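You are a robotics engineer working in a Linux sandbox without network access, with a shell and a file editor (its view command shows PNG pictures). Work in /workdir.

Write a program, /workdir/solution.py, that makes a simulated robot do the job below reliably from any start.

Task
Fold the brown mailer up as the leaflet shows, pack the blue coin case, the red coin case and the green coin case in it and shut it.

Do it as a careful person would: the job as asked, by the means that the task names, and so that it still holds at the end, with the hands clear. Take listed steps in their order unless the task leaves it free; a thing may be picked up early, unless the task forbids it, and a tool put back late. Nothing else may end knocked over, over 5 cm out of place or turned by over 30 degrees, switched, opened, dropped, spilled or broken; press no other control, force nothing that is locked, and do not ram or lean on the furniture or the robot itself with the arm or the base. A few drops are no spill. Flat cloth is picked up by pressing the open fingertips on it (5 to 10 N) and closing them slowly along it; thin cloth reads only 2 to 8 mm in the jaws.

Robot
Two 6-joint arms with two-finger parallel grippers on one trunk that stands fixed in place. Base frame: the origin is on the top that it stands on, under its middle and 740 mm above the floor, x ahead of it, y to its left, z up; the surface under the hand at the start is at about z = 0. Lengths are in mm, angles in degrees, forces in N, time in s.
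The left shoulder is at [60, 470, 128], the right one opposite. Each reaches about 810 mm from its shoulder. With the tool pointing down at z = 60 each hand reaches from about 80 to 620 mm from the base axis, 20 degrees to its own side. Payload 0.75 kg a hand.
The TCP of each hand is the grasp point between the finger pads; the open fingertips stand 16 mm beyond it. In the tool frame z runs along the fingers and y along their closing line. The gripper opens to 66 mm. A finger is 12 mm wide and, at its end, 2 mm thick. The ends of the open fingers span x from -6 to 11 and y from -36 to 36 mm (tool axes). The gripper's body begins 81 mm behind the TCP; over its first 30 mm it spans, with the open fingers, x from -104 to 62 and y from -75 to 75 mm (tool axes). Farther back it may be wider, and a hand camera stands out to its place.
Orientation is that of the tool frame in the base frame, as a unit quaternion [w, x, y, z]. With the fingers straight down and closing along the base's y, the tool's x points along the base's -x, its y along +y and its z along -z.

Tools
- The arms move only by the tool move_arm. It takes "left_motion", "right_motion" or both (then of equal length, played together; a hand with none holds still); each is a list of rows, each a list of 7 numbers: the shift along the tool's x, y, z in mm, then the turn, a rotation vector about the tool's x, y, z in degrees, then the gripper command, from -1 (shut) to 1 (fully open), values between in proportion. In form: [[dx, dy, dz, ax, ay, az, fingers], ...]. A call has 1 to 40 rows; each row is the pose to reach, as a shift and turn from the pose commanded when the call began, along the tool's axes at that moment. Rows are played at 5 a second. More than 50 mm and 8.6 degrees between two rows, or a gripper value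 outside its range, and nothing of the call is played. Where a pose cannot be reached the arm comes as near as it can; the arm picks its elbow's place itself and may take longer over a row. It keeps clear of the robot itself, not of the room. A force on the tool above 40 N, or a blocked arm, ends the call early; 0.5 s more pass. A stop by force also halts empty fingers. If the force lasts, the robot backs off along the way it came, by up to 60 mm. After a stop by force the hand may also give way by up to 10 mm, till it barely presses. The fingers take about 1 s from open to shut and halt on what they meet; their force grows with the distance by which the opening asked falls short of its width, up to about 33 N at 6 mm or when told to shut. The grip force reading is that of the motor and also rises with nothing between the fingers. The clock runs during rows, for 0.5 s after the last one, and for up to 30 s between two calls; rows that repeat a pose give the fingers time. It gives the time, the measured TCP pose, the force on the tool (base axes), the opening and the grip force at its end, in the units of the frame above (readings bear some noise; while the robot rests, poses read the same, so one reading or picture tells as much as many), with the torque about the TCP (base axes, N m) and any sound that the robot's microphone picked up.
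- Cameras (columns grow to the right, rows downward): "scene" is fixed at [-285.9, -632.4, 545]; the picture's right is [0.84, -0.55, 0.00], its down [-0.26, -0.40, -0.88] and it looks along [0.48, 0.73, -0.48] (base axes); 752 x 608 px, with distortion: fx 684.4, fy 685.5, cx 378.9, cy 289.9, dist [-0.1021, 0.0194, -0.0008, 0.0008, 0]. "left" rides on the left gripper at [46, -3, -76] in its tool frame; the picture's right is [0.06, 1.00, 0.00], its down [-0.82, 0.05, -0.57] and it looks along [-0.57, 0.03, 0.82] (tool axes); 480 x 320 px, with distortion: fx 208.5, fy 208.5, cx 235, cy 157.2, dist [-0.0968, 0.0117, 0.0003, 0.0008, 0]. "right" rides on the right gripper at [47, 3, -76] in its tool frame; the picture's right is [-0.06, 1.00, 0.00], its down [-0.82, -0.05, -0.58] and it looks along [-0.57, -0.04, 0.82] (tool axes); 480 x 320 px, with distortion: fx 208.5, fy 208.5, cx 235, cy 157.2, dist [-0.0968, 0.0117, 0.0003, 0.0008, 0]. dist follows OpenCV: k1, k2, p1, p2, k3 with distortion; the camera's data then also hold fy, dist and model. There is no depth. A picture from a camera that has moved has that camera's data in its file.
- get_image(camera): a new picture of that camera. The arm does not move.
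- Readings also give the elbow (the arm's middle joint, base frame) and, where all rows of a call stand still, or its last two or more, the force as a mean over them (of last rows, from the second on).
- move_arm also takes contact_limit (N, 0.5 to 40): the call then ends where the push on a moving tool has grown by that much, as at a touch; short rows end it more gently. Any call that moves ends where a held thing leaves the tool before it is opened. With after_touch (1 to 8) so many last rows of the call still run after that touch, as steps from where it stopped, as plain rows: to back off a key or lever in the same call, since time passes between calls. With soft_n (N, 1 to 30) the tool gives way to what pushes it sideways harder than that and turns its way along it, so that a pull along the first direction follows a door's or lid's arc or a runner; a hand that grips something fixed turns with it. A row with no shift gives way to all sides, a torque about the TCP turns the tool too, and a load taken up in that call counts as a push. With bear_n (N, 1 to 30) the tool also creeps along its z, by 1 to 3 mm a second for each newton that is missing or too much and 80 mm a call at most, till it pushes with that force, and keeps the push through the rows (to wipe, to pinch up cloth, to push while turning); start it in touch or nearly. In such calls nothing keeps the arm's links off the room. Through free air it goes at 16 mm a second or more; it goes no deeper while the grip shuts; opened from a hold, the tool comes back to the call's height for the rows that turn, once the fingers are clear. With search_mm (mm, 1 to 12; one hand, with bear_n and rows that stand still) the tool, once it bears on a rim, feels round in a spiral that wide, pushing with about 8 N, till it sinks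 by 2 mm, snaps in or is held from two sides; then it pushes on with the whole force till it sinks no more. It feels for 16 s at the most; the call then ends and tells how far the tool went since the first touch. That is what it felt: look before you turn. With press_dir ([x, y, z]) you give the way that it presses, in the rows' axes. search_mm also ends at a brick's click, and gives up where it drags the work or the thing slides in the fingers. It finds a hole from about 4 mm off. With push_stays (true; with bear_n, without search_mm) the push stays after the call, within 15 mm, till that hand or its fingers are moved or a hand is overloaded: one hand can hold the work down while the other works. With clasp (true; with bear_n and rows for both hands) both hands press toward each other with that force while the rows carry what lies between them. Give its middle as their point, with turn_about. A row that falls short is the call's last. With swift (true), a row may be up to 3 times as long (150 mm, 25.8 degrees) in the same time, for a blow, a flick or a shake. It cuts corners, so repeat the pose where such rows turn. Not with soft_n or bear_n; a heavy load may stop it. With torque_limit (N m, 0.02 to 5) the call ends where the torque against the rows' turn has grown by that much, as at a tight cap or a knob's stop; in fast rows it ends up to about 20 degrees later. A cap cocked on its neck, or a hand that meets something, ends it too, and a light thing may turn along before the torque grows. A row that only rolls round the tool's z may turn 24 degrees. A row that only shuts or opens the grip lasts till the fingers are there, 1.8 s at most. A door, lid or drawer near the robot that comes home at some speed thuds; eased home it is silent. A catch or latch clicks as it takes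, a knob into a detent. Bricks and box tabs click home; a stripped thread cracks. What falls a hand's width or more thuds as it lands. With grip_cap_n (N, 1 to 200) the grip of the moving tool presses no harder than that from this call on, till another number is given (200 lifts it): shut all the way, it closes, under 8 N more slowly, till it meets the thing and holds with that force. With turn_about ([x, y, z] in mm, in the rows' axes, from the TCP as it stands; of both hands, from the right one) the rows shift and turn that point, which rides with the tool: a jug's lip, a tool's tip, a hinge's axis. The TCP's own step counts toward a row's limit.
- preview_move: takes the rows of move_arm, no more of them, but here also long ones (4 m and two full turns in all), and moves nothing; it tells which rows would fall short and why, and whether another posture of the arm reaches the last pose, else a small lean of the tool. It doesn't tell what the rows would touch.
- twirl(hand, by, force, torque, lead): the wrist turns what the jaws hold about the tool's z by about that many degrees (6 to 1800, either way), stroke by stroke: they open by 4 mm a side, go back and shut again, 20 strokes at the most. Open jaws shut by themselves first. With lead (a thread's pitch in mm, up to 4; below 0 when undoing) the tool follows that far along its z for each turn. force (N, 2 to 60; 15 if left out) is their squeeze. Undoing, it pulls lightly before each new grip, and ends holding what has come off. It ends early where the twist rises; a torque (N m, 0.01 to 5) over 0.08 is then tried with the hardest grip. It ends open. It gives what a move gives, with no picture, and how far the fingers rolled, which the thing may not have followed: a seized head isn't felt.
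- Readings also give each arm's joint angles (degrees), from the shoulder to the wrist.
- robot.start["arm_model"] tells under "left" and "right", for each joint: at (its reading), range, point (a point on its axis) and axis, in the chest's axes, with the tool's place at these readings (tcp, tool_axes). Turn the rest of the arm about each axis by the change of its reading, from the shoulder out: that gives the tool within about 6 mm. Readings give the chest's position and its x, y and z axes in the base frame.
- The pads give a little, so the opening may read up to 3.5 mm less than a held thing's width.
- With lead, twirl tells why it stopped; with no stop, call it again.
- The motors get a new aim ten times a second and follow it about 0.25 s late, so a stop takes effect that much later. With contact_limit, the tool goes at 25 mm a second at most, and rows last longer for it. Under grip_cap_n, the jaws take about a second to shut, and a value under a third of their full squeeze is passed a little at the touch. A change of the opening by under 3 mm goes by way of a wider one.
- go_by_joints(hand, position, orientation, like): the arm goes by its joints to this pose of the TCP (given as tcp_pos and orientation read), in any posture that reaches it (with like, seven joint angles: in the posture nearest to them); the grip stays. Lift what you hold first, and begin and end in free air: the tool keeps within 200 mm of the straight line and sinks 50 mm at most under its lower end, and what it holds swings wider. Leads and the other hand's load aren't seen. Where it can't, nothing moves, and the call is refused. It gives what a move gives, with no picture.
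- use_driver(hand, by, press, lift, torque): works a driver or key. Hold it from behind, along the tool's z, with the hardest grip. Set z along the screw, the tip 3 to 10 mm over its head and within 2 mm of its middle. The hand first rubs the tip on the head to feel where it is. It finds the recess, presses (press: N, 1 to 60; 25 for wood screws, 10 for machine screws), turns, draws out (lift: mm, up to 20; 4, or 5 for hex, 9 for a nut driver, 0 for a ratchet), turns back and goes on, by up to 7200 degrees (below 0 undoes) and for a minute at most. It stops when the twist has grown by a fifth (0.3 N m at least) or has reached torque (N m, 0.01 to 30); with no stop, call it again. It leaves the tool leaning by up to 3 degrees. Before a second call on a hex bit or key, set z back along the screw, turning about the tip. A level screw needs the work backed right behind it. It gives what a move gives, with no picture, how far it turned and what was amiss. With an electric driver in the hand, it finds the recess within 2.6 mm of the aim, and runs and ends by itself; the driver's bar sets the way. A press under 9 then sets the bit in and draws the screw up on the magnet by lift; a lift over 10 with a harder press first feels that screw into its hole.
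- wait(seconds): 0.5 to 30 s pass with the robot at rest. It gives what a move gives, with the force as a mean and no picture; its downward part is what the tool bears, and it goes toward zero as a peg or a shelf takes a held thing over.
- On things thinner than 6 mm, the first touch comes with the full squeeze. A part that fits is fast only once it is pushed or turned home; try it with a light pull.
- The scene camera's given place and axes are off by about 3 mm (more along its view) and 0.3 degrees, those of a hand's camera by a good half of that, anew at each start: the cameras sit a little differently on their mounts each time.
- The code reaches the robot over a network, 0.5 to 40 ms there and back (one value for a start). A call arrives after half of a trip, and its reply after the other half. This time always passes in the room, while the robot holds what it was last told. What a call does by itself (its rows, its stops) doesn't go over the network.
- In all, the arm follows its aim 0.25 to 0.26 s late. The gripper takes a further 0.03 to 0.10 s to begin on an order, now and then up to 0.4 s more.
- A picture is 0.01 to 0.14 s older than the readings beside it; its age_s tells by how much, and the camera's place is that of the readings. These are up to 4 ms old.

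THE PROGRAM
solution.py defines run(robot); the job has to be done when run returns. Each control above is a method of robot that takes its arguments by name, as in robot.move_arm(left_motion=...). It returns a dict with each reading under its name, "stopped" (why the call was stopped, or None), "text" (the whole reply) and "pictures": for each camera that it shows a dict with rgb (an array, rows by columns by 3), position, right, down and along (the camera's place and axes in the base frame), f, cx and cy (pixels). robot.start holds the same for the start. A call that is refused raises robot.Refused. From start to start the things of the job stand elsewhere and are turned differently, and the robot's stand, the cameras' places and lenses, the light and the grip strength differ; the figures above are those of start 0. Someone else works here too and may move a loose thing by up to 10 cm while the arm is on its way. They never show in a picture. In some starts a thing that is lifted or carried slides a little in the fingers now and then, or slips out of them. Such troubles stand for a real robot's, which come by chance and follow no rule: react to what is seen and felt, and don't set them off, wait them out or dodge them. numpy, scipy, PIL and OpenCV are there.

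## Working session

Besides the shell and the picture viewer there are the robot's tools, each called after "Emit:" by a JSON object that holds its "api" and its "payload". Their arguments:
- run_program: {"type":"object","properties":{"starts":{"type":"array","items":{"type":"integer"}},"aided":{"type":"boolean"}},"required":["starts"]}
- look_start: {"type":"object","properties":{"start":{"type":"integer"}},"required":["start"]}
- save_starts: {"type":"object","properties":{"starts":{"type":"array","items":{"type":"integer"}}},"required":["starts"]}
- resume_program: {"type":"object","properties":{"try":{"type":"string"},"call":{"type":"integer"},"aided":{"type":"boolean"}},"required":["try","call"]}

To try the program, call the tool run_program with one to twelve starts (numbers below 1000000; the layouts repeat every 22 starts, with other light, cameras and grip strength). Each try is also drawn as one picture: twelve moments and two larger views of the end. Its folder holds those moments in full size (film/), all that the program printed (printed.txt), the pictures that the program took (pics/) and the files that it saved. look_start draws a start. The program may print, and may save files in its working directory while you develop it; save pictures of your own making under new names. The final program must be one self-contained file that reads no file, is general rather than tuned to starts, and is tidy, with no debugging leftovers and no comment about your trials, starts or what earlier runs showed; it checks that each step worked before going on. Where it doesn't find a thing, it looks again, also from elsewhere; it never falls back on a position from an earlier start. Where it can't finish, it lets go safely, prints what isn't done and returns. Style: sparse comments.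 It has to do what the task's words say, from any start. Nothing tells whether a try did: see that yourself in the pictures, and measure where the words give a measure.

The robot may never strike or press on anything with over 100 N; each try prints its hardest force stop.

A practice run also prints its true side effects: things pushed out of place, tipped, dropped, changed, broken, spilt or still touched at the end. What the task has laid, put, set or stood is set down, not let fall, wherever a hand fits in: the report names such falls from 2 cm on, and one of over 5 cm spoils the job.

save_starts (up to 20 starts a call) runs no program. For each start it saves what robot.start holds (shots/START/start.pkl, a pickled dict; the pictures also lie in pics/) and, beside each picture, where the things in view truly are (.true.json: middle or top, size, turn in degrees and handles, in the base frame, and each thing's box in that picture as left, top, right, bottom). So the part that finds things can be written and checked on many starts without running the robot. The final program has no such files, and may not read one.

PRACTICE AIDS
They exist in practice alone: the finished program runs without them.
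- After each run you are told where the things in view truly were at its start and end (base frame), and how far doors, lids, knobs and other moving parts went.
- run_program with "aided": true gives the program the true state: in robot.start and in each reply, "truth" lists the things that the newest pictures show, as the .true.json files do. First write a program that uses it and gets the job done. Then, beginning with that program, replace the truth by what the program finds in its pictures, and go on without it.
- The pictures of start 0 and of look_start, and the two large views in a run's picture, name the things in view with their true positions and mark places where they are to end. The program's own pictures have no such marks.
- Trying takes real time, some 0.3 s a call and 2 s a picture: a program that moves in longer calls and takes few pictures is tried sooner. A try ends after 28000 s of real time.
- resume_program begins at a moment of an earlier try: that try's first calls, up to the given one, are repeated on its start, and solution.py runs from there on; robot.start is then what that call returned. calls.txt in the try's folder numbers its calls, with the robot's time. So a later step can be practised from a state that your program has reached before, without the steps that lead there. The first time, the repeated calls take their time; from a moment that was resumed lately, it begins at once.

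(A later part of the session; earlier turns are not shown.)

```bash
cd /workdir && ls && wc -l src/*.py && cat src/job.py
```

```text
__pycache__
all.sh
an1.py
an10.py
an2.py
an3.py
an4.py
an5.py
an6.py
an7.py
an8.py
an9.py
d1.py
d10.py
d11.py
d12.py
d13.py
d14.py
d15.py
d2.py
d3.py
d4.py
d5.py
d6.py
d7.py
d8.py
d9.py
data.py
des1.py
des2.py
des3.py
dump.py
ed.py
fake.py
final.py
fitsag.py
fitsag2.py
fitsag3.py
fitsag4.py
geo.py
geo1.py
last
last.sh
lg.py
mk.py
mk.sh
mont.py
opt.py
p1.py
p7.py
pics
pv.py
runs
s1.py
s2.py
s3.py
s4.py
s5.py
s6.py
s7.py
s8.py
sheet.py
shots
sm.sh
sol_aided_v1.py
solution.py
src
src_v1
src_v2
src_v3
src_v4
src_v5
src_v6
src_v7
start0
t1.py
t10.py
t11.py
t12.py
t13.py
t14.py
t15.py
t16.py
t17.py
t18.py
t19.py
t2.py
t3.py
t4.py
t5.py
t6.py
t7.py
t8.py
t9.py
te.py
tv.py
v
wl.py
zoom.py
   167 src/arm.py
   167 src/arm_old.py
    46 src/box.py
    24 src/cam.py
   102 src/dev.py
    42 src/e1.py
    32 src/e2.py
    19 src/e3.py
    29 src/e4.py
    36 src/e5.py
    15 src/e6.py
    33 src/e7.py
    19 src/e8.py
    35 src/e9.py
   292 src/eye.py
    79 src/find.py
   938 src/job.py
   195 src/job_pry.py
    74 src/kin.py
     6 src/par.py
    13 src/paths.py
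  2363 total

def knots(x, table):
    table = np.array(table, float)
    return [np.interp(x, table[:, 0], column) for column in table[:, 1:].T]

def span(a, b, step): return np.linspace(a, b, int(np.ceil(abs(b - a) / step)) + 1)

def spot(x, y, z, cam, lu, lv, gap=66): return np.array([x, y, z, cam, lu, lv, gap, 0, 0, 0], float)

def leaning(x, y, z, cam, gap=66): return spot(x, y, z, cam, *(-15 * cs(cam)), gap)

def raised(x, by): return np.r_[x[:2], x[2] + by, x[3:]]

def backed(x, by): return np.r_[x[:3] - held(*x[3:6])[:, 2] * by, x[3:]]

def opened(x, gap): return np.r_[x[:6], gap, x[7:]]

def loaded(x, force): return np.r_[x[:7], force]

def reaching(arm, x, slack=22):
    """Leans a pose toward the arm's shoulder as far as its reach requires."""
    x, home = x.copy(), SHOULDER[arm.hand]
    way = unit((home - x[:3])[:2])
    while np.linalg.norm(backed(x, HAND + 16)[:3] - home) > UPPER + FORE - slack and np.hypot(*x[4:6]) < 53:
        x[4:6] += way
    return x

def by_finger(x, way):
    """Moves a pose so that the inner edge of the finger that lies toward this way comes to its point."""
    y = held(*x[3:6])[:, 1]
    return np.r_[x[:3] - y * np.sign(y @ way) * x[6] / 2, x[3:]]

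def squared(x, way):
    """Rolls a pose until its closing line lies square to this way."""
    R = held(*x[3:6])
    return x + np.eye(len(x))[3] * np.degrees(np.arctan(-(R[:, 1] @ way) / (R[:, 0] @ way)))

PARK = {'left': spot(40, 265, 250, 60, -5, -5), 'right': spot(240, -110, 150, -60, 0, -15)}
# Where the box stands for each stage: x, y and its bearing.
STATIONS = {'back wall': (57, 197, 21), 'right back ear': (152, 193, 39), 'right wall': (146, 171, 49), 'left wall': (116, 157, 64),
            'packing': (148, 128, 61), 'wings': (226, 150, 3), 'lid': (202, 127, -20)}

class Job:
    def __init__(self, robot):
        self.robot, self.rig, self.tracker = robot, Rig(robot), Tracker()
        self.left, self.right = self.rig.left, self.rig.right
        self.tracker.x[PLACE] = 90, 200, 0
        self.table_edge, self.creases, self.least, self.before, self.bent = None, {}, 0, {}, False
        self.inside, self.carried, self.case_route, self.clicks_due = {}, set(), [], 0

    @property
    def place(self): return self.tracker.x[PLACE]

    @property
    def angles(self): return self.tracker.angles(self.tracker.x)

    def at(self, u, v, z, cam, lu=0, lv=0, gap=0, side=1, place=None):
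        """A pose given in the box's frame; on side -1 it is mirrored to the box's right."""
        x, y, yaw = self.place if place is None else place
        B = rz(yaw)
        return np.r_[B @ [u, side * v, z] + [x, y, 0], side * cam + yaw, B[:2, :2] @ [lu, side * lv], gap, 0, 0, 0]

    def way(self, u, v, z=0): return rz(self.place[2]) @ [u, v, z]

    def placed(self, points): return points @ rz(self.place[2]).T + [*self.place[:2], 0]

    def on(self, name, point, angles):
        """Where a point of a panel, given on the flat blank, is at these angles."""
        R, t = fold({**self.angles, **angles})[name]
        return R @ point + t

    # Looking

    def shoot(self, name): return Shot(name, self.robot.get_image(camera=name)['pictures'][name], self.rig.last)

    def view(self, name):
        for hand in HANDS: self.tracker.expect(PLAY[hand], 0, PLAY_SPREAD)
        shot = self.shoot(name)
        return shot, self.tracker.placed(shot)

    def expect(self, spread, angles):
        for name, value in angles.items(): self.tracker.expect(ANGLE[name], value, spread)

    def loosen(self, moved):
        T = self.tracker
        T.doubt(PLACE, [moved, moved, moved / 2])
        T.expect(LEVEL, 0, [.7, .5, .5])
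        for index in ANGLE.values(): T.doubt(index, .3 if abs(T.x[index]) < 3 else 1.2)
        for hand in HANDS: T.expect(PLAY[hand], 0, PLAY_SPREAD)

    def look(self, *arms, moved=1.5, guesses=([],)):
        """Updates the box's state from these hands' cameras, and from all cameras where they do not show it."""
        T, before = self.tracker, self.place
        self.loosen(moved)
        shots = [self.shoot(arm.hand) for arm in arms]
        wider = [[*guess, (PLACE, before, [7, 7, 3.5])] for guess in (*guesses, *self.guesses())]
        found = T.accept(T.best(shots, guesses)) or T.accept(T.best(shots, wider), 70)
        if not found:
            self.robot.say('      weak', T.quality)  # dev
            shots += [self.shoot(name) for name in (*HANDS, 'scene') if all(shot.name != name for shot in shots)]
            found = any(T.accept(T.best([shot], guesses)) for shot in shots[len(arms):]) or T.locate(shots, 110, 30, guesses)
        for arm in self.left, self.right: arm.calibrate(T.x[ZERO[arm.hand]])
        self.log(found)  # dev
        if not found: raise Stuck('the mailer is out of sight')
        if np.hypot(*(self.place - before)[:2]) > 15 + 4 * moved: raise Stuck('the mailer has shifted')
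        return shots[0]

    def find_box(self):
        L, T = self.left, self.tracker
        x, y, yaw = self.place
        for dx, dy, *rest in (0, 40, 250, 90, 0, -20), (40, 20, 260, 30, -18, 0), (60, -100, 260, 90, 0, -5):
            L.travel(reaching(L, spot(x + dx, min(y + dy, 260), *rest)))
            self.loosen(0)
            for name in 'front', 'back', 'lid', 'tuck': T.doubt(ANGLE[name], 4 * (self.angles['back'] > 30))
            T.x[PLACE] = *L.aim[:2] - [0, 40], yaw
            shot = self.shoot('left')
            if T.locate([shot], 130, 60, self.guesses()):
                self.log(True)  # dev
                return shot
        T.x[PLACE] = x, y, yaw
        raise Stuck('the mailer was not found')

    def begin(self, least, creases):
        """Notes the angles at which these creases should come to rest. Tells whether the first is still short of the least."""
        if creases != self.creases: self.before, self.bent = self.angles, False
        self.least, self.creases = least, creases
        return self.angles[next(iter(creases))] < least

    def guesses(self):
        """The creases in hand may be as they were before, halfway, or, once they have been bent, folded."""
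        def guess(share, spread):
            return [(ANGLE[name], np.interp(share ** (3 if name[0] == 'inner' else 1), [0, 1], [self.before[name], angle]), spread)
                    for name, angle in self.creases.items()]
        return [guess(1, 6)] * self.bent + [guess(0, 6), guess(.5, 16)] if self.creases else [[]]

    def dwell(self, seconds):
        """Keeps a crease bent, so that it sets."""
        self.bent = True
        self.rig.read(self.robot.wait(seconds=seconds))

    def check(self, *arms, moved=1.5):
        self.bent = True
        self.look(*arms, moved=moved, guesses=self.guesses())
        if self.begin(self.least, self.creases): raise Stuck('the crease is not folded far enough')

    # Holding and moving the box

    def hold(self, arm, pose, *via, force=20.):
        arm.travel(*via, raised(pose, 5))
        arm.press(pose[2], force)

    def let_go(self, arm):
        if arm.bearing: arm.follow([arm.unload()], step=6)

    def pinch(self, arm, pose, least, most):
        arm.follow([opened(pose, 0)] * 2)
        if not least < arm.gap < most: raise Stuck(f'the {arm.hand} hand did not get hold')

    def astray(self, name, by=30):
        off = STATIONS[name] - self.place
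        return np.hypot(*off[:2]) + 2 * abs(off[2]) > by

    def carry(self, arm, name, force=10, bow=0):
        """Carries the box that this hand has pinched to a station, and holds it down there."""
        start, goal, hand = self.place, STATIONS[name], arm.aim.copy()
        def carried(t):
            place = start + (goal - start) * t + [0, bow * np.sin(np.pi * t), 0]
            B = rz(place[2] - start[2])[:2, :2]
            return spot(*place[:2] + B @ (hand[:2] - start[:2]), hand[2] + 2, hand[3] + place[2] - start[2], *B @ hand[4:6], 0)
        if self.astray(name, 15):
            arm.follow([carried(t) for t in np.linspace(0, 1, 9)], step=10, turn=4)
            self.tracker.x[PLACE] = goal
            self.tracker.doubt(PLACE, [2.5, 2.5, 1])
        arm.follow([loaded(np.r_[arm.aim[:2], hand[2], arm.aim[3:]], [0, 0, -force])])

    def take_side(self, arm, *via):
        """Pinches the finished side wall on this hand's side and holds the box down by it."""
        if arm.bearing: return
        u, lean, z = (-8, -36, 37) if arm is self.left else (-13, -21, 28)
        def pose(): return self.at(u, 89.9, z, 0, lean, 0, 36, SIDE[arm.hand])
        arm.travel(*via, backed(pose(), 52))
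        self.look(arm)
        arm.follow([pose()], step=14)
        self.pinch(arm, arm.aim, 5, 13)
        arm.follow([loaded(np.r_[arm.aim[:2], arm.pose[2], arm.aim[3:]], [0, 0, -10])])
        self.look(arm, moved=2)

    def let_wall_go(self, arm):
        if not arm.bearing: return
        arm.follow([loaded(arm.aim, [0, 0, 0]), loaded(opened(arm.aim, 34), [0, 0, 0])])
        arm.travel(backed(arm.aim, 55))

    # The flat blank

    def survey(self):
        """Finds the blank and the table's edge; the views of the blank also calibrate the arms."""
        L, R = self.left, self.right
        R.swing(PARK['right'])
        L.swing(spot(90, 240, 250, 90, 0, -20))
        shots = [self.find_box()]
        L.travel(spot(130, 200, 200, 10, -18, 5))
        shots.append(self.look(L, moved=.5))
        L.travel(spot(230, 330, 260, 60, 0, 0))
        R.travel(spot(230, -60, 200, 10, -10, -15), spot(200, 110, 170, 10, -12, -28))
        shots.append(self.look(R, moved=.5))
        R.travel(spot(220, 60, 190, -60, 0, -20), spot(170, 110, 170, -160, 20, -25))
        self.look(R, moved=.5)
        R.travel(spot(240, -110, 150, -150, 5, -25))
        self.table_edge = table_edge(self.tracker, shots)
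        self.robot.say('      edge', self.table_edge, self.tracker.x[ZERO['left']], self.tracker.x[ZERO['right']])  # dev

    def cloth_at_tuck(self, shot):
        """The points on the tuck and just around it where the cloth lies, in the box's frame, the farthest in first."""
        cam, plan = self.tracker.placed(shot), plane(np.arange(225, 281, 2.), np.arange(-84, 85, 2.), CARD)
        red = plan[sample(cam, coloured(cam.rgb, 'red'), self.placed(plan)) > .5][:, :2]
        depth = np.array([cv2.pointPolygonTest(np.float32(PANELS['tuck'][3]), tuple(point), True) for point in red])
        return red[np.argsort(-depth)][:np.sum(depth > -7)]

    def view_cloth(self):
        self.left.travel(spot(290, 200, 205, 180, 5, 0))
        return self.view('left')

    def free_of_cloth(self):
        L, R = self.left, self.right
        L.travel(spot(self.place[0] + 35, 200, 220, 165, 12, 0))
        covered = self.cloth_at_tuck(self.look(L))
        if len(covered) > 3:
            self.draw_blank_out(covered)
            self.unhook_cloth()
            self.let_go(R)
            R.travel(backed(R.aim, 50), spot(240, -110, 150, -150, 5, -25))
        self.push_cloth_back()

    def draw_blank_out(self, covered):
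        """Holds the cloth down and draws the blank out from under it."""
        L, R = self.left, self.right
        v = min(np.clip(covered[:, 1].mean(), -45, 45), max(-75, 240 - self.at(286, 0, 0, 0)[1]))
        cloth = self.at(286, v, 3, 180, -3, 0, 66)
        grip = reaching(R, spot(self.place[0] + 85, min(self.place[1] - 15, 210), CARD, -95, -8, -15, 0))
        self.hold(L, cloth, raised(cloth, 130), raised(cloth, 35), force=8)
        self.hold(R, grip, backed(grip, 110) - [40, 90, *[0] * 8], backed(grip, 60), force=23)
        start, move = R.pose[:2], np.array([self.table_edge + 80 - self.place[0], np.clip(195 - self.place[1], 0, 25)])
        for _ in range(3):
            rest = start + move - R.pose[:2]
            if rest[0] > -8: break
            R.follow([reaching(R, np.r_[R.moved(*rest)[:4], 5, R.aim[5:]])], step=19)
        R.follow([np.r_[R.pose[:2], R.aim[2:]]])
        self.tracker.x[:2] += .7 * (R.pose[:2] - start)
        L.follow([L.moved(dx=45)], step=12)
        self.let_go(L)
        L.travel(L.moved(dz=90))

    def unhook_cloth(self):
        """Where the cloth still clings to the tuck, pinches it up and pulls it off, straight away from the hand on the blank."""
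        L, R = self.left, self.right
        for _ in range(4):
            shot, _ = self.view_cloth()
            found = self.tracker.locate([shot], 48, 15, [[]])
            self.log(found)  # dev
            if not found: raise Stuck('the blank is out of sight')
            clinging = self.cloth_at_tuck(shot)
            self.robot.say('      clinging', len(clinging), clinging[:3].tolist())  # dev
            if len(clinging) < 4: return
            fold = self.at(288, np.median(clinging[:5, 1]), 3, 180, -3, 0, 44)
            way = unit(fold[:2] - R.pose[:2])
            R.bear(R.pose[2], 30)
            self.hold(L, fold, raised(fold, 60), force=8)
            L.play([L.moved(gap=gap) for gap in span(44, 1, 6)] + [L.moved(gap=1)] * 2)  # Shut hard, the fingers snag it.
            self.note('pinched', L)  # dev
            L.follow([L.unload(3), loaded(np.r_[L.aim[:2] + 40 * way, 8, L.aim[3:]], [*12 * way, 0])], step=8)
            self.note('pulled', L)  # dev
            L.follow([loaded(np.r_[L.pose[:2], L.aim[2:]], [0, 0, 0])] + [loaded(np.r_[L.pose[:2], L.aim[2:6], 50, 0, 0, 0], [0, 0, 0])] * 2)
            L.travel(L.moved(dz=70))
        raise Stuck('the cloth clings to the blank')

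    def push_cloth_back(self):
        """Pushes back any part of the cloth that reaches into the room that the folding needs."""
        L, limit = self.left, 355
        grid = plane(np.arange(250, limit + 12, 3.), np.arange(20, 380, 3.), 3)
        for _ in range(5):
            _, cam = self.view_cloth()
            red = grid[cv2.erode(np.uint8(sample(cam, coloured(cam.rgb, 'red'), grid) > .5), np.ones((5, 5))) > 0]
            self.robot.say(f'[{self.robot.n}]   cloth', len(red), red[np.argmin(red[:, 0])] if len(red) else '')  # dev
< truncated lines 406-777 >
...)})  # dev
            if sought in inside: break
        self.inside = inside
        R.travel(beside)

    def seek_case(self, colour):
        R = self.right
        for view in spot(290, -130, 130, 10, 5, 0), spot(290, -260, 130, -10, 5, 0), spot(200, -200, 200, 0, -5, -5), spot(300, 0, 150, 0, 0, -15):
            R.travel(view)
            place = find_case([CaseView(*self.view(name)) for name in ('right', 'scene')], colour, TRAY)
            self.log_case(colour, place)  # dev
            if place is not None: return place
        raise Stuck(f'the {colour} coin case was not found')

    @staticmethod
    def case_grips(colour, place):
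        """The grips across a case, first the one that best keeps clear of the pole at the origin and of the arm's own shoulder."""
        x, y, yaw = place
        home = SHOULDER['right'][:2]
        azimuth = np.degrees(np.arctan2(y - home[1], x - home[0]))
        def room(pose):
            body = np.array([[a, b, c] for a, c in ((62, -90), (-110, -108), (-110, -160), (0, -96)) for b in np.linspace(-62, 62, 5)])
            at = (body @ held(*pose[3:6]).T + pose[:3])[:, :2]
            return min(np.hypot(*at.T).min() - 23, np.hypot(*(at - home).T).min() - 125, 45)
        options = []
        for turn in range(0, 360, 90 if CASES[colour][0] == CASES[colour][1] else 180):
            along = (yaw + turn - azimuth) % 360 - 360
            cam = azimuth + np.clip(along, -345, -15)
            pose = leaning(x, y, TRAY + 3, cam)
            options.append((room(pose) - abs(cam - 60) / 30 - 2 * abs(cam - azimuth - along), pose))
        return [pose for _, pose in sorted(options, key=lambda option: -option[0])]

    def straddle(self, colour, place):
        """Lowers the open fingers on either side of a case, looking on the way. Gives the case's place."""
        R, width = self.right, CASES[colour][1]
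        for reach, lower in (30, 28), (4, 0):
            view = CaseView(*self.view('right'))
            edges, tint, place = view.fit(colour, TRAY, place[:2], place[2:], reach)
            self.log_case(colour, place, edges, tint)  # dev
            grip = min(self.case_grips(colour, place), key=lambda pose: abs(pose[3] - R.aim[3]))
            if edges < .6 or tint < -.05 or abs(grip[3] - R.aim[3]) > 40: raise Stuck(f'the {colour} coin case is not where it was')
            if lower: left, right = np.clip(view.room(colour, grip) / 2, 2, 8)
            self.robot.say('      room', left, right)  # dev
            grip = opened(np.r_[grip[:2] + cs(grip[3] + 90) * (left - right) / 2, grip[2:]], width + left + right)
            R.follow([raised(grip, 28), raised(grip, lower)], step=14 if lower else 7)
        return place

    def pick(self, colour):
        """Takes hold of a coin case. Gives the way from there to the side of the box."""
        R, width = self.right, CASES[colour][1]
        def rolled(start, end, z, gap): return [leaning(225, -110, z, cam, gap) for cam in span(*np.clip([start, end], -275, 45), 25)]
        place = self.seek_case(colour)
        grip = self.case_grips(colour, place)[0]
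        R.travel(*rolled(R.aim[3], grip[3], 100, 66), raised(grip, 70))
        place = self.straddle(colour, place)
        skew = (R.aim[3] - place[2] + 45) % 90 - 45
        if abs(skew) > 5:
            # The wrist cannot roll as far as the case is turned, so it first turns the case where it lies.
            turned = leaning(*R.aim[:3], R.aim[3] + 1.5 * skew, width + 12)
            self.pinch(R, R.aim, width - 5, width + 9)
            R.follow([opened(turned, 0), turned, turned, raised(turned, 28), raised(opened(turned, 66), 70)], turn=4)
            self.straddle(colour, place + [0, 0, 1.5 * skew])
        self.pinch(R, R.aim, width - 5, width + 3)
        return [R.aim, R.moved(dz=33), *rolled(R.aim[3], 35, 40, 0), self.at(-35, -150, 45, -15, -15, 4), self.at(-20, -130, 76, -10, -15, 3)]

    def pack(self, colour, v):
        R, self.creases = self.right, {}
        self.to_packing()
        if self.inside is None: self.look_inside(colour)
        if colour in self.inside: return
        covered = sum((np.abs(points - [0, v]) < np.array(CASES[colour]) / 2 - 4).all(1).sum() for points in self.inside.values())
        floor = CARD + CASE_HEIGHT * (covered > 30)
        self.case_route = self.pick(colour) + [self.at(0, v, 76, 0, -15, 0)]
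        self.inside, self.carried = None, self.carried | {colour}
        R.follow(self.case_route[1:], step=25, turn=8)
        self.note('over box')  # dev
        if R.gap < 35: raise Stuck(f'the {colour} coin case has slipped out')
        tip = R.pose
        edges, _, place = CaseView(*self.view('right')).fit(colour, tip[2] - 3, tip[:2], [self.place[2]], 20)
        slid = (place - tip[:3])[:2] @ self.way(1, 0)[:2] * (edges > .6)
        self.robot.say('      slid', round(slid, 1), round(edges, 2), R.gap)  # dev
        down = self.at(2 - np.clip(slid, -12, 20), v, floor + 3, 0, -15, 0)
        R.follow([np.r_[down[:2], R.aim[2:]], raised(down, 5)], step=14)
        R.follow([down], step=3)
        R.follow([R.moved(gap=54)] * 2)
        self.look_inside(colour)
        if colour not in self.inside: raise Stuck(f'the {colour} coin case is not in the box')

    # The lid

    def start_wing(self, arm):
        """Bends a wing in a pinch, which keeps the lid upright: leaning, it would catch the wing on the side wall."""
        side = SIDE[arm.hand]
        def pose(angle, gap):
            lid = np.interp(angle - start, [0, 15], [self.angles['lid'], 1])
            return self.at(*self.on(('wing', 1), [113.4 + 68, 82 + 30, 1.5], {('wing', 1): angle, 'lid': lid}), 90 + angle, *30 * cs(90 + angle), gap, side)
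        start = self.angles['wing', side]
        arm.travel(backed(pose(start, 40), 60))
        self.look(arm)
        arm.follow([pose(start, 40)], step=12)
        self.pinch(arm, arm.aim, .7, 5)
        arm.follow([pose(a, 0) for a in span(start, 90, 10)], turn=6)
        self.note('wing pinched', arm)  # dev
        self.dwell(1)
        arm.follow([pose(a, 0) for a in span(90, 55, 10)] + [pose(55, 40)] * 2, turn=6)
        arm.travel(backed(arm.aim, 60))
        self.expect(6, {('wing', side): 48})

    def wing(self, arm):
        side = SIDE[arm.hand]
        def pose(angle, r=40, off=None):
            lid, away, gap, lu, lv = knots(angle, [(0, 2, 5, 0, 15, 58), (45, 8, 4, 30, 8, 62), (90, 5, 1, 60, 0, 65), (125, 0, 0, 42, 0, 66), (160, 0, 0, 16, 0, 67), (168, 0, 0, 10, 0, 67)])
            tip = self.on(('wing', 1), [113.4 + 54, 82 + r, -(off or away)], {('wing', 1): angle, 'lid': self.angles['lid'] + lid})
            return by_finger(self.at(*tip, 90, lu, lv, gap, side), self.way(-1, 0))
        if self.angles['wing', side] < 35: self.start_wing(arm)
        arm.travel(backed(pose(20, 70, 16), 30), pose(20, 70, 16))
        self.look(arm)
        arm.follow([pose(20, 40, 16)] + [pose(a) for a in span(20, 90, 10)], step=10)
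        self.note('wing 90', arm)  # dev
        if np.linalg.norm(arm.miss) > 8: raise Stuck('the wing is caught')
        arm.follow([pose(a) for a in span(90, 168, 10)], step=8)
        self.dwell(4)
        arm.follow([pose(a) for a in span(168, 105, 5)] + [backed(pose(105), 16)], step=4)
        arm.travel(backed(arm.aim, 60), self.at(-25, 110, 175, 118, -8, 12, 66, side))
        self.expect(3, {'lid': 7})
        self.check(arm, moved=4)

    def left_wing(self):
        self.begin(80, {('wing', 1): 96})
        self.take_side(self.right)
        self.carry(self.right, 'wings')
        self.left.travel(self.at(-20, 140, 240, 75, 10, 5), self.at(60, 165, 215, 90, 5, 25))
        self.wing(self.left)

    def hold_left_wall(self):
        self.take_side(self.left, self.at(-20, 160, 150, 60, 0, 25, 36), self.at(-45, 110, 100, 10, -25, 0, 36))

    def right_wing(self):
        L, R = self.left, self.right
        self.begin(80, {('wing', -1): 96})
        self.hold_left_wall()
        self.let_wall_go(R)
        if self.astray('wings'): self.carry(L, 'wings')
        R.travel(self.at(-20, 170, 120, 45, -5, 30, 0, -1), self.at(50, 180, 170, 90, 5, 35, 40, -1))
        self.wing(R)

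    def back_the_box(self):
        """Sets the right hand behind the back wall, so that the box cannot slide or tip while the lid is worked."""
        L, R = self.left, self.right
        if R.aim[2] < 60: return
        R.travel(self.at(70, 200, 130, 130, 25, 40, 50, -1))
        if self.astray('lid'):
            self.hold_left_wall()
            self.carry(L, 'lid')
        R.travel(reaching(R, self.at(130, -110, 90, -180, 45, -20, 50), 6))
        self.look(R)
        stop = self.at(*self.on('back', [55.5 + 36, -14, -8], {}), -186, 47, -14, 50)
        R.follow([squared(reaching(R, stop + np.r_[self.way(off, 0, off / 3), np.zeros(7)], 6), self.way(1, 0)) for off in (25, 0)], step=12)
        if L.bearing:
            self.let_wall_go(L)
            L.travel(self.at(-70, 110, 170, 30, -25, 0, 40))

    def tuck(self):
        L = self.left
        if not self.begin(35, {'tuck': 54}): return
        self.back_the_box()
        def pose(angle, gap, r=20):
            lid = np.interp(angle, [50, 100], [self.angles['lid'], 3])
            tip = self.on('tuck', [221.1 + r, 0, 1.5], {'tuck': angle, 'lid': lid})
            return self.at(*tip, 90, 90 - self.angles['back'] - lid - angle, 4, gap)
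        start = max(0, self.angles['tuck'] - 5)
        L.travel(self.at(-30, 40, 260, 90, -10, 4, 40), pose(start, 40, 75))
        self.look(L)
        L.follow([pose(start, 40)], step=12)
        self.pinch(L, L.aim, .7, 5)
        L.follow([pose(a, 0) for a in span(start, 100, 10)], turn=6)
        self.dwell(2)
        self.note('tuck held', L)  # dev
        L.follow([pose(a, 0) for a in span(100, 60, 10)], turn=6)
        L.follow([pose(60, 40), pose(60, 40), pose(60, 40, 80)], step=14)
        self.check(L)

    def lower_lid(self):
        """Draws the lid down by a fingertip on the tuck, which it bends in behind the front wall."""
        L, R = self.left, self.right
        def pose(k, more=0, off=1):
            back, lid, tuck, lean = knots(k, [(0, now['back'], 0, now['tuck'] + 2, 25), (1, 88, 25, 92, 10), (2, 89, 48, 112 + more / 2, -12),
                                              (3, 89, 60, 117 + more, -22), (4, 90, 72, 114 + more, -30), (5, 90, 82, 100 + more / 2, -33)])
            tip = self.on('tuck', [221.1 + 26, 0, -off], {'tuck': tuck, 'lid': max(lid, now['lid']), 'back': back})
            return by_finger(self.at(*tip, 90, min(lean, 32 - now['lid'] * .8), 4, 50), self.way(-1, 0))
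        now = self.angles
        L.travel(self.at(-30, 0, 250, 90, -10, 4, 50), pose(0, off=25))
        self.look(L, R)
        now = self.angles
        L.follow([pose(k) for k in span(0, 3, .2)], step=7, turn=4)
        self.expect(2, {'back': 89})
        self.expect(6, {'lid': max(59, now['lid']), 'tuck': 108})
        self.look(L, R)
        more = np.clip(110 - self.angles['tuck'], -3, 12)
        L.follow([pose(k, more) for k in span(3, 4, .2)], step=5, turn=4)
        self.bent = True
        self.note('entered', L)  # dev
        L.follow([pose(k, more) for k in span(4, 5, .2)], step=7, turn=4)
        self.note('lowered', L)  # dev

    def shut_lid(self):
        L, R = self.left, self.right
        if not self.begin(85, {'lid': 92, 'tuck': 90}): return
        self.back_the_box()
        def pose(total, lean, gap, force):
            tip = self.on('lid', [113.4 + 67, 0, 0], {'back': 88, 'lid': total - 88})
            return loaded(by_finger(self.at(*tip, 90, lean, 4, gap), self.way(1, 0)), [0, 0, -force])
        self.lower_lid()
        L.follow([pose(166, -20, 52, 1)], step=4, turn=3)
        L.follow([pose(169, -16, 66, 2), pose(180, -12, 66, 6)], step=4, turn=3)
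        self.note('pressed', L)  # dev
        self.dwell(6)
        L.follow([raised(L.unload(), 10)], step=4)
        L.travel(raised(L.aim, 70))
        R.travel(backed(R.aim, 50))
        self.dwell(5)
        self.expect(3, {'back': 88, ('wing', 1): 95, ('wing', -1): 95})
        self.check(L, R)

    # Trouble

    def put_case_back(self):
        R, route = self.right, self.case_route
        if R.aim[6] or R.gap < 35 or not route: return
        nearest = np.argmin([np.linalg.norm((x - R.aim)[:4]) for x in route])
        R.follow([np.r_[R.aim[:2], route[nearest][2], R.aim[3:]], *route[nearest::-1]], step=14)

    def back_off(self, arm):
        eased = spot(*arm.pose, min(max(arm.aim[6], arm.gap + 20), 66))
        arm.follow([eased] * 3)
        arm.follow([reaching(arm, backed(eased, 60))])

    def park(self, arm):
        park = PARK[arm.hand]
        if arm is self.left: arm.travel(reaching(arm, np.r_[arm.aim[:2], park[2], arm.aim[3], park[4:]]))
        else: arm.travel(np.r_[park[:3], np.clip(arm.aim[3], -270, 35), park[4:]])

    def withdraw(self):
        """Lets go of all that is held and takes both hands clear."""
        L, R = self.left, self.right
        for move in (self.put_case_back, lambda: self.back_off(R), lambda: self.back_off(L), lambda: self.park(R), lambda: R.swing(PARK['right']),
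                     lambda: self.park(L), lambda: L.swing(PARK['left'])):
            try:
                move()
            except (Stuck, self.robot.Refused) as trouble:
                print(f'While withdrawing, {trouble}.')
        self.case_route = []

    def attempt(self, step, tries=4):
        for again in range(tries):
            try:
                if again and self.table_edge is not None:
                    self.find_box()
                    self.left.travel(PARK['left'])
                step()
                return True
            except (Stuck, self.robot.Refused) as trouble:
                print(f'Letting go: {trouble}.')
                self.trouble(trouble)  # dev
                self.withdraw()
        return False

    def steps(self):
        return {'finding the mailer': self.survey, 'freeing it of the cloth': self.free_of_cloth,
                'front wall': self.front_wall, 'back wall': self.press_back,
                'right back ear': self.right_back_ear, 'upright back wall': self.straighten_back, 'right front ear': self.right_front_ear, 'right wall': self.right_wall,
                'left back ear': self.left_back_ear, 'left front ear': self.left_front_ear, 'left wall': self.left_wall,
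                'blue coin case': lambda: self.pack('blue', 27), 'red coin case': lambda: self.pack('red', -27), 'green coin case': lambda: self.pack('green', 0),
                'left wing': self.left_wing, 'right wing': self.right_wing, 'tuck': self.tuck, 'shutting the lid': self.shut_lid}

def run(robot):
    job = Job(robot)
    steps = job.steps()
    for name in list(steps):
        if not job.attempt(steps[name]):
            print('Not done:', ', '.join(steps))
            return
        del steps[name]
    print('The mailer is folded, packed and shut.')
```

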